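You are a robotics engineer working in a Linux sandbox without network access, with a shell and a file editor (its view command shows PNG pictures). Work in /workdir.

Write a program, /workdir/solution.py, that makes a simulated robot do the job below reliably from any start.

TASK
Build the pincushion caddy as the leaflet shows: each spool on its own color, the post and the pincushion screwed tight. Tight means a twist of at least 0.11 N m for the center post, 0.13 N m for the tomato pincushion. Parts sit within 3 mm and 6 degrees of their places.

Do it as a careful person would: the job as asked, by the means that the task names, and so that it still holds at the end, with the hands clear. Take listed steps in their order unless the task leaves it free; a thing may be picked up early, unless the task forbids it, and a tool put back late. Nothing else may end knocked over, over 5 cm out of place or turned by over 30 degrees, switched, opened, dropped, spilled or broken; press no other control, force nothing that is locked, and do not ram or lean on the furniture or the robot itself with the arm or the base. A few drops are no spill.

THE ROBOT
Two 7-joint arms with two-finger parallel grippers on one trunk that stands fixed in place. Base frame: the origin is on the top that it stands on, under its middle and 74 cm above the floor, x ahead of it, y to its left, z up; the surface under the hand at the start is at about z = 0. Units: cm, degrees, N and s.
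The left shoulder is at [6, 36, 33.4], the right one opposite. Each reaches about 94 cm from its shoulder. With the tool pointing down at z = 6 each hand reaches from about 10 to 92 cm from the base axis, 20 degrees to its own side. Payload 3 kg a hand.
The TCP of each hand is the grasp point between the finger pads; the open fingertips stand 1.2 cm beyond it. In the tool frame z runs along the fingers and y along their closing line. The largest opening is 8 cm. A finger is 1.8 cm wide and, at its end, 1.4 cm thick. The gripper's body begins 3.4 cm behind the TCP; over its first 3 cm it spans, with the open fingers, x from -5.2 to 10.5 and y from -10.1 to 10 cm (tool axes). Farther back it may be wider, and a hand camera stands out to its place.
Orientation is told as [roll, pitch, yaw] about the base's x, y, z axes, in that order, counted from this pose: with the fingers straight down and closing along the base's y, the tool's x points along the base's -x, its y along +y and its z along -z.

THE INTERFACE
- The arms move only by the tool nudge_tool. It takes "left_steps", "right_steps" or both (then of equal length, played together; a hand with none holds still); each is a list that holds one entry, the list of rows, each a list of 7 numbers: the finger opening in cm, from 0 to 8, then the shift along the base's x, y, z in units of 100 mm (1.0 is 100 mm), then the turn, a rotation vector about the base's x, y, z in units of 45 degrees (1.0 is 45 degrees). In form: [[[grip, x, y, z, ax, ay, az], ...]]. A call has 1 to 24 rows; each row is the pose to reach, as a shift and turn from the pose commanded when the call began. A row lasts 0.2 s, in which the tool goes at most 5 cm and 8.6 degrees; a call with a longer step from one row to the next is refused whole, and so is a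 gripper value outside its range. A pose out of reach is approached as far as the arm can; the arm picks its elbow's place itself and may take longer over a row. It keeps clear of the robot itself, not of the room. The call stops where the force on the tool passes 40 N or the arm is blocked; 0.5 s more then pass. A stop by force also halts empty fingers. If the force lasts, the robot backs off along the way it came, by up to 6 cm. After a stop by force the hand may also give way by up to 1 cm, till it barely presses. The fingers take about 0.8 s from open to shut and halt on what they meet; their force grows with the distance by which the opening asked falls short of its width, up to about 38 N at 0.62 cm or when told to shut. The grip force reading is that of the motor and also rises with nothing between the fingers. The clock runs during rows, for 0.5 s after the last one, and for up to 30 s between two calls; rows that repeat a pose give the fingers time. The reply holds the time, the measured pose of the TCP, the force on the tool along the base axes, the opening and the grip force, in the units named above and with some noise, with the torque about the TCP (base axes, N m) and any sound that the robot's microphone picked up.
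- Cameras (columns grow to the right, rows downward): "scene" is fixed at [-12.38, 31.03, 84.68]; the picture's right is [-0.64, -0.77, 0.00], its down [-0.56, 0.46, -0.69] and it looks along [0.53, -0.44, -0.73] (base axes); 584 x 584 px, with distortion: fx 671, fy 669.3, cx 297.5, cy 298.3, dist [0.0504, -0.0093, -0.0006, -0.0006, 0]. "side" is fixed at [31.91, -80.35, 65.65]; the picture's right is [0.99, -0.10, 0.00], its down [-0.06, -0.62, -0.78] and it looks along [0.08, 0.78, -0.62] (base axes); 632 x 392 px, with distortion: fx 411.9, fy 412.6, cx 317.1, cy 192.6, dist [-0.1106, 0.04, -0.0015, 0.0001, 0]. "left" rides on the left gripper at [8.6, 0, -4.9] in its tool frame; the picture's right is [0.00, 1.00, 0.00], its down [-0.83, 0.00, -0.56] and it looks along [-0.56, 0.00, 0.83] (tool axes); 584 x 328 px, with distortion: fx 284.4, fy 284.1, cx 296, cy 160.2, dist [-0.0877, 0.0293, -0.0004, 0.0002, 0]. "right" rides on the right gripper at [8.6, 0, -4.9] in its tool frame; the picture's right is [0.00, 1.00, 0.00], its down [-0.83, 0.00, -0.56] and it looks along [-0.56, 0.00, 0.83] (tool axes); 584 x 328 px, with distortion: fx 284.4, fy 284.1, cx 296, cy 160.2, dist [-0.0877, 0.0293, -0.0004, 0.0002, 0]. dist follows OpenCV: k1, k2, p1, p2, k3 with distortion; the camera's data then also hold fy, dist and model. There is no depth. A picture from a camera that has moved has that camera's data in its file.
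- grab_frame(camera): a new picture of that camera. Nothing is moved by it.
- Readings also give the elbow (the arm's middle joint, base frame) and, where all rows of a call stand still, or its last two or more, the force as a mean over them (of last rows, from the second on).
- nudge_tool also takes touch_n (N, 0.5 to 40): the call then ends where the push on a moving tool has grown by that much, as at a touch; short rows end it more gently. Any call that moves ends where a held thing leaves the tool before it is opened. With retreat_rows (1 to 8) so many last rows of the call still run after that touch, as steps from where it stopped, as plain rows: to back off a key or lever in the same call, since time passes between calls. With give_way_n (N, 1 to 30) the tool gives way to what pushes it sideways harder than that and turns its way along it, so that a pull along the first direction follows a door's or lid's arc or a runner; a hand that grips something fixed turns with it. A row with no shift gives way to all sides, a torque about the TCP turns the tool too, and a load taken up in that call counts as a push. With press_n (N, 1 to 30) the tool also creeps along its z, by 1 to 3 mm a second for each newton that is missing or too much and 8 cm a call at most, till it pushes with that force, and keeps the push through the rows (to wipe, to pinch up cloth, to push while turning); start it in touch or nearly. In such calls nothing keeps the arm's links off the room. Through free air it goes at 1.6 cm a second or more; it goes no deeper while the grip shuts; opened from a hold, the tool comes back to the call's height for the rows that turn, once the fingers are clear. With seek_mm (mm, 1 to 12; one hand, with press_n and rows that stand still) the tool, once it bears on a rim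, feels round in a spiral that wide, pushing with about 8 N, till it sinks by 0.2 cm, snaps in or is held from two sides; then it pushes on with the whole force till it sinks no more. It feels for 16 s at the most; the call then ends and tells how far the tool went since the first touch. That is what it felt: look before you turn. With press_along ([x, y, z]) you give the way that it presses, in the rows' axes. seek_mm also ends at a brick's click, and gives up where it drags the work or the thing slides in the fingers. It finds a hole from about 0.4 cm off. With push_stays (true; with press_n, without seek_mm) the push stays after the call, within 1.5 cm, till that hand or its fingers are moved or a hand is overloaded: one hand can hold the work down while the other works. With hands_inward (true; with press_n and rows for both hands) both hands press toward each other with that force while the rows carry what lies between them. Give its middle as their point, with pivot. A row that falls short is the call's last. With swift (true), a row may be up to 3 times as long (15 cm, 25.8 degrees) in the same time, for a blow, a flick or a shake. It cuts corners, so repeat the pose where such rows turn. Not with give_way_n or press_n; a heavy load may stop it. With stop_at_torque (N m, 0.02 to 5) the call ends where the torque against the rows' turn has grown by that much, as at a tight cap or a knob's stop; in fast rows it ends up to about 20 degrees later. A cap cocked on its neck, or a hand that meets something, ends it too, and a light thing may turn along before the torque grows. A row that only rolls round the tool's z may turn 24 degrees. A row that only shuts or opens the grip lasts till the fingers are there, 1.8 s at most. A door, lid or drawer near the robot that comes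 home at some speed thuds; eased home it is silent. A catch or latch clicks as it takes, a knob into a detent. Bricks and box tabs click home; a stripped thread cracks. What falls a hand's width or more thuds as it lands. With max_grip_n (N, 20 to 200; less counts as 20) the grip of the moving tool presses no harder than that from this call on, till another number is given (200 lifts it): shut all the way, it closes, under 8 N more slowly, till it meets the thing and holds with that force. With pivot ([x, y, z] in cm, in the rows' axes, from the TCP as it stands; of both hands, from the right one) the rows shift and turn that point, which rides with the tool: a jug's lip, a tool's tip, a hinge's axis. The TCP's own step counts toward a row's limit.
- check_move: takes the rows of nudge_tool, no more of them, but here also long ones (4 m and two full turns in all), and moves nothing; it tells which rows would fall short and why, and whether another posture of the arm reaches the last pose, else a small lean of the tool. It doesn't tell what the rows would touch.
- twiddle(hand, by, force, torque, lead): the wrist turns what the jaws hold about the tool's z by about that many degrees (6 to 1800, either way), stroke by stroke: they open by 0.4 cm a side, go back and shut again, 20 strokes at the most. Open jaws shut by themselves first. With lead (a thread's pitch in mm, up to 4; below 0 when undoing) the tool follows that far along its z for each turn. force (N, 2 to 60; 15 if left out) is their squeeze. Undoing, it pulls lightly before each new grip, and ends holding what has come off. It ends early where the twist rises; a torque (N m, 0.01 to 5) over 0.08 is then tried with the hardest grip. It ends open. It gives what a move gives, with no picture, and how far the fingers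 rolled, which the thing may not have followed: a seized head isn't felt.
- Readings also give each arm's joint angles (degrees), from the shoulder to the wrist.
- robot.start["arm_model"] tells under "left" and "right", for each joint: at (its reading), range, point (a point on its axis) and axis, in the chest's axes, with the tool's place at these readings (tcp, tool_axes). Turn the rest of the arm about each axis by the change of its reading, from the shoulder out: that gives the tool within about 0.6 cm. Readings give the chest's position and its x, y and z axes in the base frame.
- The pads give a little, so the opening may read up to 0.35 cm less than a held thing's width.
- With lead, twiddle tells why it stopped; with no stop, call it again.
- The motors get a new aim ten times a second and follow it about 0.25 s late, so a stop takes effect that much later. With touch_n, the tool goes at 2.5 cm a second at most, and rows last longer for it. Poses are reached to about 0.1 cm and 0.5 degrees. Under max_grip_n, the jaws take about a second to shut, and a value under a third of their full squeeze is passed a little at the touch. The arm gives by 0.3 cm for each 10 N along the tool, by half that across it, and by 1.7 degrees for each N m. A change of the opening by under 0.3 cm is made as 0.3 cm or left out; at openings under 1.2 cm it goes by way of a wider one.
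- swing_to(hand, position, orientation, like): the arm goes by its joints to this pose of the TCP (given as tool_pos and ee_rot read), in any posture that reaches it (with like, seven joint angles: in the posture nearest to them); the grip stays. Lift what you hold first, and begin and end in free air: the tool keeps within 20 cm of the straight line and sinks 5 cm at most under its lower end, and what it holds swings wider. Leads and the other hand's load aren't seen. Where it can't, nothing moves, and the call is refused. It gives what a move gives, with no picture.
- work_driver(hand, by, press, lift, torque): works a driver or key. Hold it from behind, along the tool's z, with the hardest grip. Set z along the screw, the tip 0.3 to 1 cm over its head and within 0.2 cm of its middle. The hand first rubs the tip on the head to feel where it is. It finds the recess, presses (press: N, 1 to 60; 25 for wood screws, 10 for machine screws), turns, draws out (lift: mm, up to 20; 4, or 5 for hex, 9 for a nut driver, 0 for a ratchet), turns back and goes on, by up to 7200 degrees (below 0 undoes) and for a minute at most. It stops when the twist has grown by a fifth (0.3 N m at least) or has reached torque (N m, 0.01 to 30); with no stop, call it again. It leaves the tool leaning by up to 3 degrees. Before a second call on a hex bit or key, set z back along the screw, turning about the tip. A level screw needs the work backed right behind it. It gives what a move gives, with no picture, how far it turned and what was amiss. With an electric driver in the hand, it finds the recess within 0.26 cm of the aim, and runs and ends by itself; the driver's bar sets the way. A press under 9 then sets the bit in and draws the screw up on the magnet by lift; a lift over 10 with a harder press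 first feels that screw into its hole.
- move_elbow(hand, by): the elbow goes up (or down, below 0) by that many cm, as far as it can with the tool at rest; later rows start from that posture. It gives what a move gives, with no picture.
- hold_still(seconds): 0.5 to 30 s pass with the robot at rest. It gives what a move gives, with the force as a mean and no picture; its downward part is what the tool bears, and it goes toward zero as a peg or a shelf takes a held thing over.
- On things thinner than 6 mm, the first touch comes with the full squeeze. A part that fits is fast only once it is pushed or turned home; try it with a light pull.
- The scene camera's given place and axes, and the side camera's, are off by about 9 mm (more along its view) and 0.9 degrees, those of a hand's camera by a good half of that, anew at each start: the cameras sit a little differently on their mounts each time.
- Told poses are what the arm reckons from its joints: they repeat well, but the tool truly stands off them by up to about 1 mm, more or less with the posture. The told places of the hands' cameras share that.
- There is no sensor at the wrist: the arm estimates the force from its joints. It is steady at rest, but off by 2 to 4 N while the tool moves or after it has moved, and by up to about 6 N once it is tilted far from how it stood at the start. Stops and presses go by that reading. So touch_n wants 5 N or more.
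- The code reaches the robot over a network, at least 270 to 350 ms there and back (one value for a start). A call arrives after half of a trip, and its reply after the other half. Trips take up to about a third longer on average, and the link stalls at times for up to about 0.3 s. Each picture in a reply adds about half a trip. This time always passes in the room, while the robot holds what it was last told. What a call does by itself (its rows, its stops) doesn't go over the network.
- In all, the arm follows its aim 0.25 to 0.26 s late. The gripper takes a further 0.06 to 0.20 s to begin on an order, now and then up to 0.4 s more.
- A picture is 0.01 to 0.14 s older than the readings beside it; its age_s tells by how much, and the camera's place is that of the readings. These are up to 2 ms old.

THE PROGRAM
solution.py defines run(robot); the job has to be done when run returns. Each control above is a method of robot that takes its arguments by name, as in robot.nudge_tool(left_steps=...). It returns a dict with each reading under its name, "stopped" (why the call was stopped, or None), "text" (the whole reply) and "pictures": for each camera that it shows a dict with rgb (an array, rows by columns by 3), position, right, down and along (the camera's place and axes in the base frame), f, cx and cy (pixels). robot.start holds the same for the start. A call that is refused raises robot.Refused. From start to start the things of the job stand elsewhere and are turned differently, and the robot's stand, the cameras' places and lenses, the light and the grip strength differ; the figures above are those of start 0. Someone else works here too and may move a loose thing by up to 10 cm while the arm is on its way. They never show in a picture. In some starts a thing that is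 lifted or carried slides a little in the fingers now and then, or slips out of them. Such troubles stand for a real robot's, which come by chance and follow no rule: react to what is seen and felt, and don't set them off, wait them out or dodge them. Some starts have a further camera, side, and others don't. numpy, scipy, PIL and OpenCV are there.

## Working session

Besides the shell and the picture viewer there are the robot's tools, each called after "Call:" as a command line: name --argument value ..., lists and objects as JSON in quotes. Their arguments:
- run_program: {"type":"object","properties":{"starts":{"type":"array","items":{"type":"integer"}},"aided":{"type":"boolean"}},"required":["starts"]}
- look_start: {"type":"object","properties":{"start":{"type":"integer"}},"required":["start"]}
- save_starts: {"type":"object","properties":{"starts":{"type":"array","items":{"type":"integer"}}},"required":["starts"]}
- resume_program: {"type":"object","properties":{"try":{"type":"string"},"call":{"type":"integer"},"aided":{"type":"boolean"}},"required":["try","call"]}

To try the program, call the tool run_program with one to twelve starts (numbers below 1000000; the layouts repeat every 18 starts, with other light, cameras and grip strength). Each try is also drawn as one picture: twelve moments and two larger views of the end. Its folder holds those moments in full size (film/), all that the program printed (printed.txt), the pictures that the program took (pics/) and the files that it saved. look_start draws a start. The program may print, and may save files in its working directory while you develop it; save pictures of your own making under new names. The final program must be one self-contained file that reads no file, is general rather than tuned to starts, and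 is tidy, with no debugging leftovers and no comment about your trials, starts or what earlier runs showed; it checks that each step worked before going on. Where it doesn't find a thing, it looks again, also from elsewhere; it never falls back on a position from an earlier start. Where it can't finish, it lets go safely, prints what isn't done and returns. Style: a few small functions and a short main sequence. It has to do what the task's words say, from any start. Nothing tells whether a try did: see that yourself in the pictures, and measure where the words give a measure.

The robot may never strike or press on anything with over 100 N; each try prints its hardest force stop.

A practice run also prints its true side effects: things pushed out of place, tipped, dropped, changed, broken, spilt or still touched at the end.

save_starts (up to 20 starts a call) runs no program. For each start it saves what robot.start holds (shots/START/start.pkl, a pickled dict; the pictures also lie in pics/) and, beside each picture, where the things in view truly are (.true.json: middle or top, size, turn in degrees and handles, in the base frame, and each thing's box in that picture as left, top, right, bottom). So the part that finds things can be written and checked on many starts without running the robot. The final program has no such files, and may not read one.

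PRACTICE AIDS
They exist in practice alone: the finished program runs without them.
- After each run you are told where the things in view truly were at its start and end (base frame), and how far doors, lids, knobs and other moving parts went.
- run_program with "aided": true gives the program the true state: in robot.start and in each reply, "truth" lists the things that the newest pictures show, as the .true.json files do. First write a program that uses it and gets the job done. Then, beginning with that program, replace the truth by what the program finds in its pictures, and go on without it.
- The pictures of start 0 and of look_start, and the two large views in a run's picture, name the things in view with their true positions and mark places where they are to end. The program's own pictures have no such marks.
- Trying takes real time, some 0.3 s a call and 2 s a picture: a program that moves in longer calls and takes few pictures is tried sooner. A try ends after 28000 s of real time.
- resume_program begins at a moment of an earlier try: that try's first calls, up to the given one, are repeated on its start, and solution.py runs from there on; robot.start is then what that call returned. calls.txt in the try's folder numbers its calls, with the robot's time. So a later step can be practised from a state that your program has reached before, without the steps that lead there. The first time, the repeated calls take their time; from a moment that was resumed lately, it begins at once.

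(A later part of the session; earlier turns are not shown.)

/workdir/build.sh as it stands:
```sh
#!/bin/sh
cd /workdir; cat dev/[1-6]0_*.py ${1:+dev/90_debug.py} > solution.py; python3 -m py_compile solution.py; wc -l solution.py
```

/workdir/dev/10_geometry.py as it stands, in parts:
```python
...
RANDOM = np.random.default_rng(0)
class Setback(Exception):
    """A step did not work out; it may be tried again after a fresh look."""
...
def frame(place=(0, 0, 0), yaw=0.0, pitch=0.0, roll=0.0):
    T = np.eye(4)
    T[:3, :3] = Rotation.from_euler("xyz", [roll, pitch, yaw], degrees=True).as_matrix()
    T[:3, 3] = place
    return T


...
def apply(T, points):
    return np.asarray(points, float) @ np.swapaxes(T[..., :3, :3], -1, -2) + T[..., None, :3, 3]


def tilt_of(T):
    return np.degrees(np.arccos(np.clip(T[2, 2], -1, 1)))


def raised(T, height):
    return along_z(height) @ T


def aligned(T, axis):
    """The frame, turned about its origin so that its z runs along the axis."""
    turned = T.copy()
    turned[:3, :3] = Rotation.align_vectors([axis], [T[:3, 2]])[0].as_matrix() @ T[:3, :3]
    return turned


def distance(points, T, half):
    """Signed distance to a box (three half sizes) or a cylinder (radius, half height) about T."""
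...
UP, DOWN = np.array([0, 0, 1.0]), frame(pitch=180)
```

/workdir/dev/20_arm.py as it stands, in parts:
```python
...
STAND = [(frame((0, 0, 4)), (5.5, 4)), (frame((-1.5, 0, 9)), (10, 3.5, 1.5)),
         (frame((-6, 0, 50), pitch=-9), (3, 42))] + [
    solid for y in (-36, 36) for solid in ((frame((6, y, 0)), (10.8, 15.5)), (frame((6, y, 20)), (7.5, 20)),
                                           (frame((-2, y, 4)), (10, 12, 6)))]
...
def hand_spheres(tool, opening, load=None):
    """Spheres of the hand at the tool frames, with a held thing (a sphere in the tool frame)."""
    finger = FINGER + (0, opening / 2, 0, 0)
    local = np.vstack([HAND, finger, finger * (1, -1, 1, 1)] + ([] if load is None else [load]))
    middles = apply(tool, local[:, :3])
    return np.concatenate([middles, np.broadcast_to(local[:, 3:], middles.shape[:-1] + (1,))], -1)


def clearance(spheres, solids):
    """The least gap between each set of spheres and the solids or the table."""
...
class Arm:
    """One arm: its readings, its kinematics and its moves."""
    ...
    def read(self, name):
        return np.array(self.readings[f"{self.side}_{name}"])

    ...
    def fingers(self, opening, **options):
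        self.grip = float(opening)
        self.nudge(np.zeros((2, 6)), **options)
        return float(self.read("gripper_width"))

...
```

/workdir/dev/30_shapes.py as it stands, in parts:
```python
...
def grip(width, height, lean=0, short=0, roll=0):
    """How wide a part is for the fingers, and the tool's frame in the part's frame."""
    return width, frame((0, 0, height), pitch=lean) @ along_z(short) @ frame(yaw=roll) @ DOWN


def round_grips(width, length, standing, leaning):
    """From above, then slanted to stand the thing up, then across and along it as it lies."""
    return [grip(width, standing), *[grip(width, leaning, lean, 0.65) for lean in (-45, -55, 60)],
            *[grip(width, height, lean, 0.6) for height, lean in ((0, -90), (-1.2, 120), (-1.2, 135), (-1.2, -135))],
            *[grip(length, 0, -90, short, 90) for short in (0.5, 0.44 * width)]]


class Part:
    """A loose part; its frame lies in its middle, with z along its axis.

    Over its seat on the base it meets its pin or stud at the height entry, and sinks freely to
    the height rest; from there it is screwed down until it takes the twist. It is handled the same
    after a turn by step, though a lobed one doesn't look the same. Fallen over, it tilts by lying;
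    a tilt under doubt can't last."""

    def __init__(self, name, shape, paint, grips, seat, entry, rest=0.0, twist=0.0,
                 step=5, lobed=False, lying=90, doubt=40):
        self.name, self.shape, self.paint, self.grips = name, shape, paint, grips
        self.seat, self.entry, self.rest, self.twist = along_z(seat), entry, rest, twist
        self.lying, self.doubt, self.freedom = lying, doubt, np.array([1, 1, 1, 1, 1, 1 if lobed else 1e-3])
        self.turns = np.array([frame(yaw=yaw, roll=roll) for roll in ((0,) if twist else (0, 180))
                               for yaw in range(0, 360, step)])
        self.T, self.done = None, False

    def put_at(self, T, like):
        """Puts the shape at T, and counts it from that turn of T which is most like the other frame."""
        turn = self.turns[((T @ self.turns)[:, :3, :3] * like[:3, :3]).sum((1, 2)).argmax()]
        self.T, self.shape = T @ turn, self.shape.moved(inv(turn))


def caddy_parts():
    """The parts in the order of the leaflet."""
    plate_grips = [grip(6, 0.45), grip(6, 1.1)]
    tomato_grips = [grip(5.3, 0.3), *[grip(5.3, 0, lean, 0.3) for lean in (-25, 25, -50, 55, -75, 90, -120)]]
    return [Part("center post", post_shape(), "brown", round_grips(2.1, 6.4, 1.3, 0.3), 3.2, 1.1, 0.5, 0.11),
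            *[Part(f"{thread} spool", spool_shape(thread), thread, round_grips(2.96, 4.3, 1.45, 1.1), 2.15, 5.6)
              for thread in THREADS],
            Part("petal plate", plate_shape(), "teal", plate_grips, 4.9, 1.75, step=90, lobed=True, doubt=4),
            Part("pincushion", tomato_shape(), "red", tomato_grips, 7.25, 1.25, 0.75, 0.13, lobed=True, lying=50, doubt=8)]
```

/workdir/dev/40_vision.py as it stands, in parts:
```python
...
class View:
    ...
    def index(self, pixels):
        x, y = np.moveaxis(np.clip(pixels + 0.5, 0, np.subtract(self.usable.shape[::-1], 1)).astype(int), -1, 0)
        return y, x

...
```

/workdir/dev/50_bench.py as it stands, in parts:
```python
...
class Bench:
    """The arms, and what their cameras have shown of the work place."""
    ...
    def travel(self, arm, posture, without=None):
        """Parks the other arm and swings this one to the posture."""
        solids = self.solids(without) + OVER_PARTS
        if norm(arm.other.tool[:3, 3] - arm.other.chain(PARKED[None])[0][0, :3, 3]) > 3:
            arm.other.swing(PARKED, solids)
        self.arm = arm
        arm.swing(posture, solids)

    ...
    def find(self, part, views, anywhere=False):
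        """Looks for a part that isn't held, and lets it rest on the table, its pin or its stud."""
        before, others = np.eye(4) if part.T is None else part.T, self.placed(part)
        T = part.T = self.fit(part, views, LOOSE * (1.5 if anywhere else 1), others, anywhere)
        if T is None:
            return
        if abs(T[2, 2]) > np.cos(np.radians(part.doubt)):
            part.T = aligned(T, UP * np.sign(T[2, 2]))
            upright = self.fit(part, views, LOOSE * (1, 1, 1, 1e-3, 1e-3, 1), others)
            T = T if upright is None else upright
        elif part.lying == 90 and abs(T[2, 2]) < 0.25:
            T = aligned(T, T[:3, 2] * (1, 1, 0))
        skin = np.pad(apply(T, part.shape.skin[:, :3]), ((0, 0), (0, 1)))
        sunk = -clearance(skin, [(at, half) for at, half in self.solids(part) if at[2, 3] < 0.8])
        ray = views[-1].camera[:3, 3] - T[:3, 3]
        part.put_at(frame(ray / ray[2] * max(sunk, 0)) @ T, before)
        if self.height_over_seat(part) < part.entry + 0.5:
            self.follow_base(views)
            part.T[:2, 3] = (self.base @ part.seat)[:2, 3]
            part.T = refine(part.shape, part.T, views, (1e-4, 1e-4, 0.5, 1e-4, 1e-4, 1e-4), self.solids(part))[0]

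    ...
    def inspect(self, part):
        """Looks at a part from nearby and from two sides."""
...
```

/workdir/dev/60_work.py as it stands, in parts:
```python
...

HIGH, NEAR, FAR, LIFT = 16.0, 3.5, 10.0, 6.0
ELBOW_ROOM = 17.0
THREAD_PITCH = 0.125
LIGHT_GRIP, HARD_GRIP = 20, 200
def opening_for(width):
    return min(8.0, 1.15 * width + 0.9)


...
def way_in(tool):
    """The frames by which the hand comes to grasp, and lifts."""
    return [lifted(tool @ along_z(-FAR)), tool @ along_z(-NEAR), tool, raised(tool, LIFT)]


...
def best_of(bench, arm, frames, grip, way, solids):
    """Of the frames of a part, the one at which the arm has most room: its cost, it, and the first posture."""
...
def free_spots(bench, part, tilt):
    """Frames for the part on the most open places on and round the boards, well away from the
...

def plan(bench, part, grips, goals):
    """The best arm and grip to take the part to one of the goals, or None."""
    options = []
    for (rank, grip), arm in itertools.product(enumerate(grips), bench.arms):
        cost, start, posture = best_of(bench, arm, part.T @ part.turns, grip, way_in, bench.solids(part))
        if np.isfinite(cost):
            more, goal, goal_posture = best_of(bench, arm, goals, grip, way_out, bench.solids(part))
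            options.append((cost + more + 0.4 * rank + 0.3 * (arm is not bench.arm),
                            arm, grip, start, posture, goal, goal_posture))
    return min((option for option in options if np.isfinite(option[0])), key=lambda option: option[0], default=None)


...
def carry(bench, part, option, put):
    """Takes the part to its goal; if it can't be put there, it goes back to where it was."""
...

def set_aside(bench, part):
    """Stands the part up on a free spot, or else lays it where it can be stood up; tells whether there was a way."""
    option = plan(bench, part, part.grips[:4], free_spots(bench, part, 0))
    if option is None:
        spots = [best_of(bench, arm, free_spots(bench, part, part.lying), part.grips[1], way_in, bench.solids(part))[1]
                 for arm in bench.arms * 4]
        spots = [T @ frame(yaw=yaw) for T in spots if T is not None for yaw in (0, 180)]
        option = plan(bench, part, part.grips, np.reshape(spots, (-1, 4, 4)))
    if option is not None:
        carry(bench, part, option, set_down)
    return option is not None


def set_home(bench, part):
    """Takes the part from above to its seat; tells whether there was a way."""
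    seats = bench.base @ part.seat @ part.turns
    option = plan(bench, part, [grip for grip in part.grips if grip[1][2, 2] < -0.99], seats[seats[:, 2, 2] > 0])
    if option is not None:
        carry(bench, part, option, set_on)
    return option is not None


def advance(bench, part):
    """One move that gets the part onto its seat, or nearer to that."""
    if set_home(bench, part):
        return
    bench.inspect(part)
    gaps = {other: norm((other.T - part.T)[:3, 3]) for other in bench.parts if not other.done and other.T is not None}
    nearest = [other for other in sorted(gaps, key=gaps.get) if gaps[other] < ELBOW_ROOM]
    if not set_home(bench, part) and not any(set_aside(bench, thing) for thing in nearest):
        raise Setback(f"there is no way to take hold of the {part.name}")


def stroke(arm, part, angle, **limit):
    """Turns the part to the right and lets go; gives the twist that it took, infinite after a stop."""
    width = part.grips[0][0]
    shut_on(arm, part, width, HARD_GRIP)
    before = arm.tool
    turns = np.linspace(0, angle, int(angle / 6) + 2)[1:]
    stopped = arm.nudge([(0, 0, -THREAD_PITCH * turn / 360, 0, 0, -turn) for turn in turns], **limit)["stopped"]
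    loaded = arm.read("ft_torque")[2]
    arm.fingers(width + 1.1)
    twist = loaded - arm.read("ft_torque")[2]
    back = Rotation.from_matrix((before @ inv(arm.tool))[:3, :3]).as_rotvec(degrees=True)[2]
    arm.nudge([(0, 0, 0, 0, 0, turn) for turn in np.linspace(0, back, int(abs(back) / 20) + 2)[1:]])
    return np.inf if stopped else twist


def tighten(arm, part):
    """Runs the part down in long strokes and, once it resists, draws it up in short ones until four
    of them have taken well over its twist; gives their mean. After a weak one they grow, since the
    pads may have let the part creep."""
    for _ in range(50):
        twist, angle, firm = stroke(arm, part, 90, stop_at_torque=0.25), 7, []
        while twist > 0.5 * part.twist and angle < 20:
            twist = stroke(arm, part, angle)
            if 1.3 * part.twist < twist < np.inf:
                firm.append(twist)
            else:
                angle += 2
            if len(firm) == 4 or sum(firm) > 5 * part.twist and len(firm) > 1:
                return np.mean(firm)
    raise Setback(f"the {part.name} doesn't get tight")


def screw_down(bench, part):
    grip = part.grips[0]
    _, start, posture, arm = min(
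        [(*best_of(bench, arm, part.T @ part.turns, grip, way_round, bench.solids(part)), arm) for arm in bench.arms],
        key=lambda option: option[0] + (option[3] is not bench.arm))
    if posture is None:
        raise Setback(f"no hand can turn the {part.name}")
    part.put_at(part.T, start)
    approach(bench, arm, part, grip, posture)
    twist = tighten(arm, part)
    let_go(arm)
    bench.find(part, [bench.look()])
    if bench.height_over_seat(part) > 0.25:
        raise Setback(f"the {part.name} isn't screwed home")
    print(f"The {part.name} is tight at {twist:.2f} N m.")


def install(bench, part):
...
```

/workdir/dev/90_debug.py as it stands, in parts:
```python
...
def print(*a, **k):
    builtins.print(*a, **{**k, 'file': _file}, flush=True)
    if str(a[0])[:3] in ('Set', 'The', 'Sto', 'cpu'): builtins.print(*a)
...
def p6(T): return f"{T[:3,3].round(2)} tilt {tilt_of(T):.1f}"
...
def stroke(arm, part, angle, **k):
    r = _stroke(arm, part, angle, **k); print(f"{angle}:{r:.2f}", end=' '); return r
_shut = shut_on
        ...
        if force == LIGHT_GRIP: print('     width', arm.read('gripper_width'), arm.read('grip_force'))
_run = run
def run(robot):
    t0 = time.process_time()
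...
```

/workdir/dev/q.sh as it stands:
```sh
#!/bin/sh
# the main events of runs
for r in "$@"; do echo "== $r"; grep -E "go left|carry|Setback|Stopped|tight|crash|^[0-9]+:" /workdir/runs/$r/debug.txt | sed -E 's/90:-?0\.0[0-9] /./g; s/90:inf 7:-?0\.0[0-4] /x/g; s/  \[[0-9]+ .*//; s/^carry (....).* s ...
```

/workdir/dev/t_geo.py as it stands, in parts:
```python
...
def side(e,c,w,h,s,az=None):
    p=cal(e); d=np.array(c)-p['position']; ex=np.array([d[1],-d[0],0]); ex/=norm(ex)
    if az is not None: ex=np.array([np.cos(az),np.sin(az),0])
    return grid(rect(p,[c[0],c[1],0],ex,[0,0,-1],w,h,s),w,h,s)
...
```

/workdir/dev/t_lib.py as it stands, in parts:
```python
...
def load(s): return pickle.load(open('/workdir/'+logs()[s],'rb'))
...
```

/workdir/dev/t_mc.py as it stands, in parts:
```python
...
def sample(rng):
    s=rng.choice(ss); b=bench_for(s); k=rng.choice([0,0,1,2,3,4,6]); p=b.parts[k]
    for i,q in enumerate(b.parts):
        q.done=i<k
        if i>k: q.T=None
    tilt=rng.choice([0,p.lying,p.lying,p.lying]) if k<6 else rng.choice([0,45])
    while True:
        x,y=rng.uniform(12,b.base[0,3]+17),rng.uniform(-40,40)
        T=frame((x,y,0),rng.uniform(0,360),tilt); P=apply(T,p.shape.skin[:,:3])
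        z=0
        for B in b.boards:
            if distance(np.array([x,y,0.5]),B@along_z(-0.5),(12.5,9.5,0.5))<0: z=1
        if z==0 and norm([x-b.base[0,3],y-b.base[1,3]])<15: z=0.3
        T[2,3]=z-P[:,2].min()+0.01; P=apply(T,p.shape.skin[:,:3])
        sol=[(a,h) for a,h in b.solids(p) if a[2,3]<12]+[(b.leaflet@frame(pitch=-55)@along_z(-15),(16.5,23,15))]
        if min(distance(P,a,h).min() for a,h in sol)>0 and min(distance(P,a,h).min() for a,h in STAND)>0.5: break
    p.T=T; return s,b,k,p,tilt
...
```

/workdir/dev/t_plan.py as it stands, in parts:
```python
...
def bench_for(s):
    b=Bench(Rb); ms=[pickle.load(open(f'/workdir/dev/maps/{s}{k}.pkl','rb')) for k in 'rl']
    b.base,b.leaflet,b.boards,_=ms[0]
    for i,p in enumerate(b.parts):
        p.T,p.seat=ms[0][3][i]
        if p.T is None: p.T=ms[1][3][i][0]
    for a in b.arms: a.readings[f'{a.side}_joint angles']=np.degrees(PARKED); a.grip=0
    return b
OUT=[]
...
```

```bash
cd /workdir; export OMP_NUM_THREADS=1 OPENBLAS_NUM_THREADS=1; python3 - <<'E'
import sys; sys.path.insert(0,'dev'); from ed import *
sub(S,'''            *[grip(width, height, lean, 0.6) for height, lean in ((0, -90), (-1.2, 120), (-1.2, 135), (-1.2, -135))],
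            *[grip(length, 0, -90, short, 90) for short in (0.5, 0.44 * width)]]''',
'''            grip(width, 0, -90, 0.6), grip(length, 0, -90, 0.5, 90), grip(length, 0, -90, 0.44 * width, 90),
            *[grip(width, height, lean, 0.8) for lean in (90, -90, 105, -105, 75, -75, 120, -120, -60, 135, -135, -45)
              for height in (0.7, 0.9 - length / 2)], grip(length, 0, -90, 0.55 * width, 90)]''')
sub(S,'(-25, 25, -50, 55, -75, 90, -120)','(-25, 25, -50, 55, -75, 90, -120, 125, -130)')
sub(S,'lying=90, doubt=40','lying=(90,), doubt=40')
sub(S,'lying=50, doubt=8','lying=(50, 80), doubt=8')
sub(S,'step=90, lobed=True, doubt=4','step=90, lobed=True, lying=(), doubt=4')
sub(S,'Fallen over, it tilts by lying;\n    a tilt under doubt can\'t last.','It may be laid down at the tilts\n    in lying; a tilt under doubt can\'t last.')
sub(B,'elif part.lying == 90 and','elif 90 in part.lying and')
sub(W,'''    if option is None:
        spots = [best_of(bench, arm, free_spots(bench, part, part.lying), part.grips[1], way_in, bench.solids(part))[1]
                 for arm in bench.arms * 4]
        spots = [T @ frame(yaw=yaw) for T in spots if T is not None for yaw in (0, 180)]
        option = plan(bench, part, part.grips, np.reshape(spots, (-1, 4, 4)))
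''','''    for tilt in part.lying:
        if option is None:
            spots = [best_of(bench, arm, free_spots(bench, part, tilt), part.grips[1], way_in, bench.solids(part))[1]
                     for arm in bench.arms * 4]
            spots = [T @ frame(yaw=yaw) for T in spots if T is not None for yaw in (0, 180)]
            option = plan(bench, part, part.grips, np.reshape(spots, (-1, 4, 4)))
''')
sub(W,'0.4 * rank +','0.7 * rank ** 0.5 +')
sub(W,'''def advance(bench, part):''','''def shove(bench, part):
    """Pushes the part toward the open with the shut fingers, if there is a way."""
    middle, solids = part.T[:3, 3], bench.solids(part)
    skin = apply(part.T, part.shape.skin[::9, :3]) - middle

    def room(push, lowest):
        swept = np.vstack([middle + skin + k * push for k in (0.5, 0.75, 1)])
        return min(distance(swept, T, half).min() for T, half in solids + STAND if T[2, 3] > lowest)

    pushes = [frame(yaw=yaw)[:3, 0] * SHOVE for yaw in RANDOM.uniform(0, 30) + np.arange(0, 360, 30)]
    pushes = sorted((push for push in pushes if room(push, 0.3) > -0.3), key=lambda push: -room(push, 3))
    for push, arm in itertools.product(pushes[:7], bench.arms):
        def way(tool):
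            return way_in(tool)[:3] + [frame(push) @ tool]

        behind = middle + push / SHOVE * ((skin @ push).min() / SHOVE - 2.2) + 0.9 * UP
        tools = np.array([frame(behind, yaw, lean) @ frame(yaw=roll) @ DOWN for yaw in range(0, 360, 20)
                          for lean in (0, 20, 35, 50) for roll in (0, 180)])
        _, tool, posture = best_of(bench, arm, tools, (0, np.eye(4)), way, solids)
        if tool is not None:
            arm.fingers(0)
            bench.travel(arm, posture)
            return all(arm.go(goal, touch_n=7) < 0.4 for goal in way(tool)[1:])


def advance(bench, part):''')
sub(W,'''        raise Setback(f"there is no way to take hold of the {part.name}")''','''        shove(bench, part)
        raise Setback(f"there was no way to take hold of the {part.name}")''')
sub(W,'HIGH, NEAR, FAR, LIFT = 16.0, 3.5, 10.0, 6.0','HIGH, NEAR, FAR, LIFT, SHOVE = 16.0, 3.5, 10.0, 6.0, 7.0')
E
sed -i 's/rng.choice(\[0,p.lying,p.lying,p.lying\])/rng.choice([0,90,90,90])/' dev/t_mc.py
cat > dev/t_mc2.py <<'E'
import sys; sys.path.insert(0,'/workdir/dev')
import t_plan
from t_plan import *
R=[r for k in (1,2,3,4) for r in pickle.load(open(f'/tmp/mc{k}.pkl','rb')) if r[4] is None]
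b=bench_for(25); T=b.parts[0].T; T=aligned(T,T[:3,2]*(1,1,0)); T[2,3]=1.39; R.append((25,0,90,T,None,None))
b=bench_for(28); T=b.parts[0].T; T=aligned(T,T[:3,2]*(1,1,0)); T[2,3]=1.09; R.append((28,0,90,T,None,None))
for xy,z in (((35,12),1),((20,-18),1),((42,-4),0.3),((25,-38),0)): R.append((28,6,180,frame((*xy,2.17+z),0,180),None,None))
Bench.travel=lambda *a: None
Arm.fingers=lambda *a: None
def go(a,g,**k): OUT.append(f'{a.side[0]}{g[:3,3].round()}'); return 0
Arm.go=go
for n,(s,k,tilt,T,ok,base) in enumerate(R):
    if n%2!=int(sys.argv[1]): continue
    b=bench_for(s); p=b.parts[k]
    for i,q in enumerate(b.parts):
        q.done=i<k
        if i>k: q.T=None
    p.T=T; OUT.clear(); t0=time.time()
    try: install(b,p)
    except Setback as e: OUT.append('FAIL')
    print(p.name[:4],tilt,T[:3,3],T[:2,2],*[o for o in OUT if o[0]!='i' and o[:2]!='sc'],round(time.time()-t0),flush=True)
E
timeout 560 python3 dev/t_mc2.py 0 > /tmp/a0 2>&1 & timeout 560 python3 dev/t_mc2.py 1 > /tmp/a1 2>&1; wait; cat /tmp/a0 /tmp/a1
```

```text
cent 90 [ 20.7 -37.2   1.1] [ 0.1 -1. ] l[ 17. -38.   5.] l[ 17. -38.   2.] l[ 24. -37.   2.] FAIL 10
cent 90 [21.  38.4  1.1] [-0.3  0.9] l[18. 37.  5.] l[18. 37.  2.] l[24. 40.  2.] FAIL 10
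cent 90 [23.7 30.4  2.1] [0.5 0.8] cent_l1(5.6)[32. 24.] cent>r0(1.2) 5
yell 90 [ 18.1 -30.3   1.5] [ 0.4 -0.9] yell_l31(5.5)[ 29. -21.]L yell_l3(3.3)[29. 20.] yell>r0(1.3) 21
cent 90 [ 26.  -34.9   1.1] [0.9 0.4] cent_l7(6.5)[ 29. -21.]L cent_l3(3.5)[23. 18.] cent>r0(1.3) 14
pinc 45 [12.1 -4.2  2.3] [-0.3 -0.6] l[ 8. -5.  6.] l[ 7. -3.  3.] l[14. -5.  3.] FAIL 19
cent 90 [19.1 26.9  2.1] [0.3 0.9] l[15. 28.  6.] l[15. 28.  3.] l[22. 26.  3.] FAIL 9
cent 90 [ 20.4 -38.2   1.1] [ 0. -1.] l[ 17. -38.   5.] l[ 17. -38.   2.] l[ 24. -39.   2.] FAIL 8
pinc 45 [47.4 27.1  2.3] [-0.2 -0.7] l[49. 31.  7.] l[49. 31.  3.] l[47. 25.  3.] FAIL 12
cent 90 [ 15.  -24.3   1.1] [-1.  0.] cent_l12(6.2)[ 31. -17.]L cent_l3(4.0)[31. 13.] cent>r0(1.2) 18
pinc 180 [ 20.  -18.    3.2] [0. 0.] l[ 17. -15.   8.] l[ 17. -15.   4.] l[ 22. -20.   4.] FAIL 16
pinc 180 [ 25.  -38.    2.2] [0. 0.] l[ 22. -37.   5.] l[ 20. -38.   3.] l[ 27. -38.   3.] FAIL 17
cent 90 [ 21.1 -31.4   1.1] [-0.1 -1. ] cent_l20(11.1)[36. 14.]L cent_l1(4.2)[32. 15.] cent>r0(1.2) 17
cent 90 [ 19.9 -34.5   1.1] [-0.1 -1. ] l[ 17. -34.   5.] l[ 17. -34.   2.] l[ 24. -35.   2.] FAIL 11
cent 90 [ 16.8 -23.1   1.1] [ 0.8 -0.6] l[ 18. -28.   5.] l[ 18. -28.   2.] l[ 16. -21.   2.] FAIL 10
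purp 90 [ 17.  -27.9   1.5] [-0.9  0.5] purp_l6(4.0)[ 26. -19.]L purp_l3(3.2)[ 18. -11.] purp>l0(1.4) 22
cent 90 [22.4 30.9  1.1] [0.2 1. ] cent_r31(8.1)[31. 10.]L cent_r3(3.6)[23. 18.] cent>r0(0.9) 15
pinc 45 [15.3 21.3  3.3] [-0.6 -0.3] l[11. 21.  8.] l[11. 21.  4.] l[18. 21.  4.] FAIL 16
cent 90 [17.2 24.4  1.1] [-0.3  1. ] cent_r13(7.9)[29. 16.]L cent_r1(4.1)[37. 10.] cent>r0(1.1) 15
yell 90 [12.9  0.8  1.8] [ 1.  -0.1] yell_l24(7.9)[ 19. -16.]L yell_l1(3.3)[ 27. -24.] yell>l0(1.1) 18
cent 90 [43.7 -6.9  1.1] [0. 1.] cent_l7(5.9)[ 31. -17.]L cent_l3(3.5)[31. 18.] cent>r0(1.2) 18
pinc 180 [35.  12.   3.2] [0. 0.] l[38.  7.  7.] l[37.  7.  4.] l[34. 14.  4.] FAIL 17
pinc 180 [42.  -4.   2.5] [0. 0.] l[43. -9.  7.] l[41. -9.  3.] l[42. -2.  3.] FAIL 13
```

```bash
cd /workdir; export OMP_NUM_THREADS=1 OPENBLAS_NUM_THREADS=1; python3 - <<'E'
import sys; sys.path.insert(0,'dev'); from ed import *
sub(S,'''    tomato_grips = [grip(5.3, 0.3), *[grip(5.3, 0, lean, 0.3) for lean in (-25, 25, -50, 55, -75, 90, -120, 125, -130)]]''',
'''    tomato_grips = [grip(5.3, 0.3), *[grip(5.3, 0, lean, 0.3) for lean in (-25, 25, -50, 55, -75, 90)],
                    *[grip(5.3, 0.2, lean, 0.7) for lean in (-120, -45, 45)]]''')
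sub(S,'lying=(50, 80)','lying=(50, 82)')
E
sed -i 's/if n%2!=int(sys.argv\[1\]): continue/if n%2!=int(sys.argv[1]) or k!=6: continue/' dev/t_mc2.py
timeout 560 python3 dev/t_mc2.py 0 > /tmp/a0 2>&1 & timeout 560 python3 dev/t_mc2.py 1 > /tmp/a1 2>&1; wait; cat /tmp/a0 /tmp/a1
```

```text
pinc 45 [12.1 -4.2  2.3] [-0.3 -0.6] l[ 9. -5.  5.] l[ 7. -3.  3.] l[14. -5.  3.] FAIL 21
pinc 45 [47.4 27.1  2.3] [-0.2 -0.7] l[48. 23.  7.] l[48. 23.  3.] l[47. 30.  3.] FAIL 15
pinc 180 [ 20.  -18.    3.2] [0. 0.] l[ 17. -15.   8.] l[ 17. -15.   4.] l[ 22. -20.   4.] FAIL 13
pinc 180 [ 25.  -38.    2.2] [0. 0.] l[ 20. -37.   7.] l[ 20. -37.   3.] l[ 27. -38.   3.] FAIL 14
pinc 45 [15.3 21.3  3.3] [-0.6 -0.3] l[11. 18.  6.] l[11. 21.  4.] l[18. 21.  4.] FAIL 18
pinc 180 [35.  12.   3.2] [0. 0.] l[39.  9.  7.] l[38.  9.  4.] l[33. 14.  4.] FAIL 15
pinc 180 [42.  -4.   2.5] [0. 0.] l[42. -9.  7.] l[41. -9.  3.] l[42. -2.  3.] FAIL 12
```

```bash
cd /workdir; export OMP_NUM_THREADS=1 OPENBLAS_NUM_THREADS=1; cat > dev/t_x.py <<'E'
import sys; sys.path.insert(0,'/workdir/dev')
import t_plan
from t_plan import *
np.set_printoptions(precision=2)
R=[r for k in (1,2,3,4) for r in pickle.load(open(f'/tmp/mc{k}.pkl','rb')) if r[4] is None and r[1]==6]
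R.append((28,6,180,frame((35,12,3.17),0,180),None,None)); R.append((28,6,82,frame((35,12,3.8),0,82),None,None))
for s,k,tilt,T,ok,base in R:
    b=bench_for(s); p=b.parts[k]
    for q in b.parts[:6]: q.done=True
    p.T=T; print(tilt,T[:3,3],b.leaflet[:2,3],[B[:2,3] for B in b.boards])
    for w,hold in p.grips:
        F=T@p.turns; F=F[(F@hold)[:,2,2]<-0.3]
        if not len(F): print('-',end=' '); continue
        paths=np.array([way_in(T@hold) for T in F]); gap=clearance(hand_spheres(paths,opening_for(w)),b.solids(p)).min(1)
        print(f'{gap.max():.2f}/{(gap>0).sum()}/'+''.join('y' if np.isfinite(best_of(b,a,T@p.turns,(w,hold),way_in,b.solids(p))[0]) else 'n' for a in b.arms),end=' ')
    print()
E
python3 dev/t_x.py
```

```text
45 [12.11 -4.22  2.29] [58.29  5.07] [array([ 32.26, -24.87]), array([31.99, 15.48])]
1.27/11/nn 1.34/11/nn 1.34/11/nn 1.41/11/nn 1.38/11/nn 1.30/11/nn 1.27/11/nn - 1.94/15/nn 1.94/15/nn 
45 [15.34 21.32  3.29] [51.21  2.55] [array([ 22.  , -18.48]), array([21.95, 20.11])]
0.90/8/nn 0.82/7/nn 0.82/7/nn 0.89/7/nn 0.86/7/nn 0.95/7/nn 1.01/8/nn - 1.46/11/nn 1.46/11/nn 
45 [47.41 27.14  2.29] [61.14  7.83] [array([ 31.96, -15.78]), array([31.96, 25.49])]
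-0.97/0/nn -0.52/0/nn -0.52/0/nn -0.62/0/nn -0.65/0/nn -0.91/0/nn -0.76/0/nn - -0.06/0/nn -0.06/0/nn 
180 [35.   12.    3.17] [58.86 -8.33] [array([ 31.98, -23.49]), array([32.16, 15.35])]
- - - - - - - 0.01/13/yn - - 
82 [35.  12.   3.8] [58.86 -8.33] [array([ 31.98, -23.49]), array([32.16, 15.35])]
- -1.27/0/nn -1.69/0/nn 1.08/7/yy 1.09/7/yy 1.07/5/yy 1.09/5/yy 0.70/6/ny 1.41/9/yy 1.30/9/yy 
```

```bash
cd /workdir; export OMP_NUM_THREADS=1 OPENBLAS_NUM_THREADS=1; python3 - <<'E'
import sys; sys.path.insert(0,'dev'); from ed import *
sub(S,'(-120, -45, 45)','(-126, -45, 45)')
sub(S,'lying=(50, 82)','lying=(50, 86)')
s=open(W).read()
a=s.index('def set_aside'); b=s.index('def set_home')
s=s[:a]+'''def set_aside(bench, part):
    """Stands the part up on a free spot, or else lays it down anew; tells whether there was a way."""
    option = plan(bench, part, part.grips[:4], free_spots(bench, part, 0))
    for tilt, spots in itertools.product(part.lying, (handy_spots, free_spots)):
        option = option or plan(bench, part, part.grips, spots(bench, part, tilt))
    if option is not None:
        carry(bench, part, option, set_down)
    return option is not None


'''+s[b:]
s=s.replace('''def plan(bench''','''def handy_spots(bench, part, tilt):
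    """Free spots from which the lying part can be stood up."""
    spots = [best_of(bench, arm, free_spots(bench, part, tilt), part.grips[1], way_in, bench.solids(part))[1]
             for arm in bench.arms * 4]
    return np.reshape([T @ frame(yaw=yaw) for T in spots if T is not None for yaw in (0, 180)], (-1, 4, 4))


def plan(bench''')
s=s.replace('''    options = []
    for (rank, grip), arm in itertools.product(enumerate(grips), bench.arms):
''','''    options = []
    for (rank, grip), arm in itertools.product(enumerate(grips), bench.arms if len(goals) else ()):
''')
open(W,'w').write(s)
E
sed -i 's/ or k!=6: continue/ or tilt!=180: continue/' dev/t_mc2.py
timeout 560 python3 dev/t_mc2.py 0 > /tmp/a0 2>&1 & timeout 560 python3 dev/t_mc2.py 1 > /tmp/a1 2>&1; wait; cat /tmp/a0 /tmp/a1
```

```text
pinc 180 [ 20.  -18.    3.2] [0. 0.] pinc_l7(4.1)[41.  9.]L pinc_l3(2.7)[41.  9.] pinc>l0(2.3) 32
pinc 180 [ 25.  -38.    2.2] [0. 0.] pinc_r7(4.3)[41.  9.]L pinc_l3(2.8)[51. 27.] pinc_l1(2.0)[ 29. -23.] pinc>l0(1.1) 31
pinc 180 [35.  12.   3.2] [0. 0.] pinc_l7(4.2)[37.  9.]L pinc_l5(3.7)[37.  9.] pinc_l1(2.2)[37.  9.] pinc>l0(1.2) 36
pinc 180 [42.  -4.   2.5] [0. 0.] l[42. -9.  7.] l[41. -9.  3.] l[42. -2.  3.] FAIL 11
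```

```bash
cd /workdir; python3 - <<'E'
import sys; sys.path.insert(0,'dev'); from ed import *
sub(D,'_run = run\n','''CHAOS = 0.25
_travel = Bench.travel
def travel(self, arm, posture, without=None):
    rng = STATE.setdefault('rng', np.random.default_rng(int(1000 * arm.tool[0, 3]) % 9973))
    if without is not None and not self.setbacks and rng.random() < CHAOS:
        u = rng.random()
        with contextlib.suppress(NoWay): _travel(self, arm, arm.joints * (1 - u) + u * posture, without)
        arm.fingers(8); arm.fingers(0); raise Setback(f"chaos at {arm.tool[:3, 3].round()}")
    _travel(self, arm, posture, without)
Bench.travel = travel
_shove = shove
def shove(bench, part):
    print('Setback: shove', p6(part.T), end=' '); print(_shove(bench, part))
_run = run
''')
E
./build.sh d
```

```text
1410 solution.py
```

Call:
run_program --starts '[43,36,39,41]' --aided true

```text
start 43: the program ran to its end; ended at 1745 s after 783 calls; force stops 0; side effects: none; picture: runs/033_start43/film.png
truly, at the start (base frame, cm): silk spool middle [43.3, 27.3, 3.2], turned -97.0 degrees; silk spool middle [21.1, 26.1, 3.2], turned -34.0 degrees; silk spool middle [24.0, 12.8, 3.2], turned -86.0 degrees; silk spool middle [37.3, 20.7, 3.2], turned 100.0 degrees; petal plate middle [37.0, -20.0, 2.5], turned -89.0 degrees; center post middle [43.7, -6.8, 1.4], turned 0.0 degrees; tomato pincushion middle [25.6, -27.4, 3.1], turned 15.0 degrees; caddy leaflet middle [59.8, -0.9, 13.3], turned -94.0 degrees; caddy parts board middle [32.1, -20.5, 1.1], turned -89.0 degrees; caddy spool board middle [32.0, 20.5, 0.5], turned -90.0 degrees; caddy base middle [32.0, 1.0, 3.8], turned -90.0 degrees; caddy cutting mat middle [32.0, 1.0, 0.2], turned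 -90.0 degrees
truly, at the end (base frame, cm): silk spool middle [29.1, -1.8, 3.8], turned -33.0 degrees; silk spool middle [34.9, 3.8, 3.8], turned -158.0 degrees; silk spool middle [34.7, -1.9, 3.8], turned -52.0 degrees; silk spool middle [29.2, 3.9, 3.8], turned -175.0 degrees; petal plate middle [31.9, 1.1, 6.6], turned -91.0 degrees; center post middle [31.9, 1.0, 4.9], turned -161.0 degrees; tomato pincushion middle [31.9, 1.0, 8.9], turned 26.0 degrees
Setback: chaos at [43. -4. 16.].
The center post is tight at 0.37 N m.
Setback: chaos at [28.  9. 16.].
Setback: chaos at [29. -0. 17.].
Setback: chaos at [37. 21. 16.].
The pincushion is tight at 0.34 N m.
The caddy is built.
cpu 323 robot 1744.3

start 36: the program ran to its end; ended at 1428 s after 694 calls; force stops 0; side effects: none; picture: runs/033_start36/film.png
truly, at the start (base frame, cm): silk spool middle [39.8, 16.8, 3.2], turned 178.0 degrees; silk spool middle [41.7, 24.4, 3.2], turned -99.0 degrees; silk spool middle [30.9, 8.6, 3.2], turned -116.0 degrees; silk spool middle [23.2, 13.3, 3.2], turned -153.0 degrees; petal plate middle [37.0, -23.0, 2.5], turned -90.0 degrees; center post middle [29.5, -37.6, 1.1], turned 179.0 degrees; tomato pincushion middle [20.2, -15.0, 3.1], turned -123.0 degrees; caddy leaflet middle [60.1, 4.5, 13.3], turned -85.0 degrees; caddy parts board middle [32.0, -23.5, 1.1], turned -90.0 degrees; caddy spool board middle [32.0, 15.5, 0.5], turned -90.0 degrees; caddy base middle [32.0, -4.0, 3.8], turned -90.0 degrees; caddy cutting mat middle [32.0, -4.0, 0.2], turned -90.0 degrees
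truly, at the end (base frame, cm): silk spool middle [29.1, -6.8, 3.8], turned 116.0 degrees; silk spool middle [35.0, -1.3, 3.8], turned -177.0 degrees; silk spool middle [34.9, -6.9, 3.8], turned -87.0 degrees; silk spool middle [29.3, -1.1, 3.8], turned -168.0 degrees; petal plate middle [32.1, -4.0, 6.6], turned -92.0 degrees; center post middle [32.1, -4.0, 4.9], turned 153.0 degrees; tomato pincushion middle [32.1, -4.0, 8.9], turned -125.0 degrees
The center post is tight at 0.19 N m.
Setback: the left arm was stopped: stopped (left hand): the held thing left the tool; the commanded pose is now the measured one.
The pincushion is tight at 0.45 N m.
The caddy is built.
cpu 179 robot 1427.4

start 39: the program ran to its end; ended at 1632 s after 716 calls; force stops 0; side effects: none; picture: runs/033_start39/film.png
truly, at the start (base frame, cm): silk spool middle [34.2, 17.9, 3.2], turned 76.0 degrees; silk spool middle [16.3, 29.5, 3.2], turned -117.0 degrees; silk spool middle [33.4, 12.0, 3.2], turned 162.0 degrees; silk spool middle [21.8, 20.3, 3.2], turned 121.0 degrees; petal plate middle [27.0, -18.0, 2.5], turned -90.0 degrees; center post middle [17.7, -16.3, 4.2], turned -132.0 degrees; tomato pincushion middle [10.9, -22.5, 3.1], turned -71.0 degrees; caddy leaflet middle [51.3, 2.9, 13.3], turned -89.0 degrees; notebook middle [48.5, -68.0, 0.7], turned -96.0 degrees; caddy spool board middle [22.0, 20.5, 0.5], turned -90.0 degrees
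truly, at the end (base frame, cm): silk spool middle [19.1, -1.8, 3.8], turned 128.0 degrees; silk spool middle [24.9, 3.8, 3.8], turned 150.0 degrees; silk spool middle [24.8, -1.9, 3.8], turned -161.0 degrees; silk spool middle [19.3, 3.9, 3.8], turned 72.0 degrees; petal plate middle [22.1, 1.1, 6.6], turned -91.0 degrees; center post middle [22.0, 1.0, 4.9], turned 162.0 degrees; tomato pincushion middle [22.0, 1.0, 8.9], turned -38.0 degrees; notebook middle [48.5, -68.0, 0.7], turned -96.0 degrees
The center post is tight at 0.29 N m.
Setback: chaos at [28. 20. 22.].
Setback: the purple spool isn't where it was.
Setback: chaos at [24. 13. 21.].
The pincushion is tight at 0.39 N m.
The caddy is built.
cpu 317 robot 1632.0

start 41: the program ran to its end; ended at 1364 s after 639 calls; force stops 0; side effects: none; picture: runs/033_start41/film.png
truly, at the start (base frame, cm): silk spool middle [15.2, 24.7, 3.2], turned 173.0 degrees; silk spool middle [17.5, 18.3, 1.7], turned 169.0 degrees; silk spool middle [36.5, 38.1, 3.2], turned 87.0 degrees; silk spool middle [33.9, 22.2, 3.2], turned -130.0 degrees; petal plate middle [31.9, -8.5, 2.5], turned -91.0 degrees; center post middle [27.6, -17.3, 4.2], turned 53.0 degrees; tomato pincushion middle [20.7, -16.6, 3.1], turned -118.0 degrees; caddy leaflet middle [53.9, 12.8, 13.3], turned -99.0 degrees; caddy parts board middle [26.9, -8.9, 1.1], turned -91.0 degrees; caddy base middle [27.0, 11.0, 3.8], turned -90.0 degrees; caddy cutting mat middle [27.0, 11.0, 0.2], turned -90.0 degrees; caddy spool board middle [27.0, 30.5, 0.5], turned -90.0 degrees
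truly, at the end (base frame, cm): silk spool middle [23.7, 8.9, 3.8], turned 137.0 degrees; silk spool middle [30.3, 13.5, 3.8], turned -91.0 degrees; silk spool middle [29.2, 8.0, 3.8], turned 0.0 degrees; silk spool middle [24.8, 14.6, 3.8], turned 172.0 degrees; petal plate middle [27.0, 11.2, 6.6], turned -101.0 degrees; center post middle [27.0, 11.2, 4.9], turned 119.0 degrees; tomato pincushion middle [27.0, 11.2, 8.9], turned -32.0 degrees
The center post is tight at 0.40 N m.
Setback: the blue spool isn't where it was.
The pincushion is tight at 0.20 N m.
The caddy is built.
cpu 210 robot 1364.0
```

```bash
cd /workdir; sh dev/q.sh 033_start43 033_start36 033_start39 033_start41; grep -E "base \[" runs/033_start41/debug.txt | cut -c1-120
```

```text
== 033_start43
cent_r6(5.4,90) Setback: chaos at [43. -4. 16.]. cent_r6(3.8,90) cent_r3(4.4,0) cent>l0 ...xx...........90:0.23 7:0.35 7:0.39   purp>r0 yell>r0 Setback: chaos at [28.  9. 16.]. yell>r0 pink>r0 Setback: chaos at [29. -0. 17.]. pink_r4(4.3,90) pink_r3(3.6,0) pink>l0 blue>r0 Setback: chaos at [37. 21. 16.]. blue>r0 peta>r0 pinc>l0 ..........x.....x.......90:inf 7:0.24 7:0.34 7:0.45   
== 033_start36
cent_r1(4.7,0) cent>l0 ..x..x..........90:inf 7:0.14 9:0.07 11:0.08 13:0.09 15:0.06 17:0.00 90:inf 7:0.15 7:0.08 9:0.11 11:0.16 11:0.08 13:0.09 15:0.08 17:0.03 90:inf 7:0.12 9:0.08 11:0.13 13:0  purp>l0 yell>l0 pink>l0 blue>r0 peta>l1 Setback: the left arm was stopped: stopped (left hand): the held thing left the tool; the commanded pose is now the measured one. peta>l1 pinc>l0 ...............x....x....90:inf 7:0.16 9:0.36 9:0.53   
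== 033_start39
cent>l0 ...............90:inf 7:0.28 7:0.29   carry purple spool set_down right grip 22 cost 9.1 to [ 41.   -32.41   1.5 ] tilt 90.0 Setback: chaos at [28. 20. 22.]. purp_l6(3.8,90) purp_r3(3.6,0) purp>r0 Setback: the purple spool isn't where it was. purp>r0 yell>r0 pink>r0 Setback: chaos at [24. 13. 21.]. pink_r3(5.8,0) pink>l0 blue>r0 peta>l1 pinc_l1(2.5,0) pinc>l0 .....................x..90:inf 7:0.30 7:0.48   
== 033_start41
cent>l0 x.......x.....xx90:-0.12 90:inf 7:0.44 7:0.36   purp_r1(8.6,0) purp>r0 yell>r0 pink_l3(3.6,0) pink>l0 blue>r0 Setback: the blue spool isn't where it was. blue>r0 peta>r0 pinc>l0 ..x.......7:0.00 ....x.x........x90:inf 7:0.17 7:0.22 7:0.22 7:0.18      base [27.04 11.16  1.77] yaw -3.8 fit 0.61  
left mount [0.19 0.08 0.15] fit 0.98 base [27.05 10.95  1.7 ] leaflet [52.39 12.45 13.3 ] 5
right mount [-0.02  0.24 -0.95] fit 0.99 base [26.99 10.99  1.7 ] leaflet [53.49 12.71 13.3 ] 5
     base [27.   11.09  1.7 ] yaw -1.3 fit 0.87
     base [26.99 11.09  1.78] yaw -1.3 fit 0.91
     base [27.   11.08  1.72] yaw -1.3 fit 0.69
     base [27.01 11.09  1.74] yaw -1.3 fit 0.76
     base [27.03 11.04  1.74] yaw -1.4 fit 0.78
     base [27.03 10.99  1.73] yaw -1.4 fit 0.72
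90:0.00 90:-0.01 90:inf 7:0.02 90:-0.01 90:-0.05 90:-0.01 90:0.01 90:-0.02 90:-0.01 90:0.07 7:0.00 90:-0.02 90:-0.01 90:
```

```bash
cd /workdir; grep -E "^[0-9]+:" runs/033_start36/debug.txt | head -1 | sed -E 's/90:-?0\.0[0-9] /./g'| cut -c1-900; grep -E "width" runs/033_start36/debug.txt | head -3;  grep -E "width" runs/033_start41/debug.txt | head -2; python3 - <<'E'
import pickle,numpy as np
for r in ('033_start36','033_start43','033_start39','033_start41'):
    L=pickle.load(open(f'runs/{r}/log.pkl','rb'))
    yaw=lambda T: float(round(np.degrees(np.arctan2(T[1,0],T[0,0])),1))
    for name in ('center post','pincushion'):
        es=[e for e in L if e['part']==name and e['truth']]
        print(r,[(e['truth']['yaw'],e['truth']['centre'],yaw(e['base'])) for e in es[-2:]], es[-2]['tool'][:3,3].round(2), es[-2]['T'][:3,3].round(2))
E
grep -n "center post is tight" -B3 runs/033_start36/debug.txt | cut -c1-60; grep -E "^[0-9]+:" runs/033_start36/debug.txt | head -1 | grep -o "\[[0-9]* [0-9]*s\]"
```

```text
..90:inf 7:-0.02 ..90:inf 7:-0.01 ..........90:inf 7:0.14 9:0.07 11:0.08 13:0.09 15:0.06 17:0.00 90:inf 7:0.15 7:0.08 9:0.11 11:0.16 11:0.08 13:0.09 15:0.08 17:0.03 90:inf 7:0.12 9:0.08 11:0.13 13:0.07 15:0.05 90:inf 7:0.06 9:0.12 11:0.07 13:0.10 15:0.02 90:inf 7:0.18 7:0.15 7:0.22 7:0.22   [29 704s] find center [32.06 -4.02  4.86] tilt 0.0 0.89/0.46 0.90/0.53 err [0.01 0.06 0.04]/0 moved [-0.02  0.01  0.53]
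     width 2.06 19.9
     width 2.13 19.9
     width 2.97 20.6
     width 2.1 20.6
     width 2.86 19.8
033_start36 [(155.0, [32.0, -4.0, 5.4], 0.2), (153.0, [32.0, -4.0, 4.9], -1.2)] [32.06 -4.02 10.17] [32.06 -3.99  5.4 ]
033_start36 [(-91.0, [32.1, -4.0, 9.7], -1.0), (-125.0, [32.1, -4.0, 8.9], -1.7)] [32.   -3.96 13.47] [32.1  -3.99  9.65]
033_start43 [(-161.0, [32.0, 1.0, 5.4], -0.3), (-160.0, [31.9, 1.0, 4.9], -0.7)] [32.04  0.96 10.17] [31.98  0.96  5.36]
033_start43 [(59.0, [31.9, 1.0, 9.7], -0.7), (26.0, [31.9, 1.0, 8.9], -1.3)] [32.04  0.97 13.5 ] [32.03  0.99  9.65]
033_start39 [(164.0, [22.0, 1.0, 5.4], 0.1), (163.0, [22.0, 1.0, 4.9], -0.3)] [21.96  1.03 10.15] [22.03  1.01  5.37]
033_start39 [(-6.0, [22.0, 1.0, 9.7], -0.1), (-38.0, [22.0, 1.0, 8.9], -1.2)] [21.98  0.99 13.45] [22.    1.01  9.6 ]
033_start41 [(132.0, [27.0, 11.0, 5.4], 0.2), (130.0, [27.1, 11.1, 4.9], -0.7)] [27.03 10.91 10.23] [27.04 10.98  5.39]
033_start41 [(9.0, [27.0, 11.1, 9.7], -1.4), (-32.0, [27.0, 11.2, 8.9], -3.8)] [27.   11.05 13.5 ] [27.01 11.04  9.66]
36-  [27 333s] find center [32.04 -4.01  5.34] tilt 0.0 0.88
37-  [28 340s] find center [32.06 -3.99  5.4 ] tilt 0.0 0.85
38-90:-0.03 90:-0.04 90:inf 7:-0.02 90:-0.01 90:-0.03 90:inf
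39:The center post is tight at 0.19 N m.
[29 704s]
```

```bash
cd /workdir; python3 - <<'E'
import sys; sys.path.insert(0,'dev'); from ed import *
s=open(W).read()
a=s.index('def tighten'); b=s.index('def screw_down')
s=s[:a]+'''def tighten(arm, part):
    """Runs the part down in long strokes and, once it resists, draws it up in short ones. One reading
    can be far off, so it takes several that lie well over the part's twist; gives their mean."""
    firm = []
    for _ in range(50):
        twists = [stroke(arm, part, 90, stop_at_torque=STOP_TWIST)]
        if twists[0] < 0.5 * part.twist:
            firm = []
            continue
        for _ in range(3):
            twists.append(stroke(arm, part, 8))
            if twists[-1] < 0.5 * part.twist:
                break
            firm, twists = firm + [twist for twist in twists if twist > 1.3 * part.twist], []
            if sum(firm) > 5.5 * part.twist and len(firm) > 1:
                return np.mean(firm)
    raise Setback(f"the {part.name} doesn't get tight")


'''+s[b:]
open(W,'w').write(s)
sub(W,'gives the twist that it took, infinite after a stop.','gives the twist that it took.')
sub(W,'return np.inf if stopped else twist','return STOP_TWIST if stopped else twist')
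sub(W,'THREAD_PITCH = 0.125','THREAD_PITCH, STOP_TWIST = 0.125, 0.25')
sub(D,'print(f"{angle}:{r:.2f}", end=\' \')','print(f"{angle}:{np.inf if r == STOP_TWIST else r:.2f}", end=\' \')')
sub(D,'_run = run\n','''FORCE = True
_advance = advance
def advance(bench, part):
    first = FORCE and not STATE.get(part.name); STATE[part.name] = True
    if first and part.name == 'pincushion' and tilt_of(part.T) < 5:
        option = plan(bench, part, part.grips[4:5], np.array([raised(T, 4.5) for T in free_spots(bench, part, -112)]))
        def dump(bench, part, goal): bench.arm.go(goal @ inv(bench.arm.holding)); bench.arm.fingers(8); bench.arm.fingers(0); raise Setback('dumped')
        if option: carry(bench, part, option, dump)
    if first and 20 < tilt_of(part.T) < 160:
        bench.inspect(part); shove(bench, part); raise Setback('shoved')
    _advance(bench, part)
_run = run
''')
E
sed -i 's/90:inf 7:-?0/90:inf 8:-?0/; s/(.) cost/([0-9]+) cost/; s/grip (.) \.\*/grip ([0-9]+) .*/' dev/q.sh; ./build.sh d
```

```text
1423 solution.py
```

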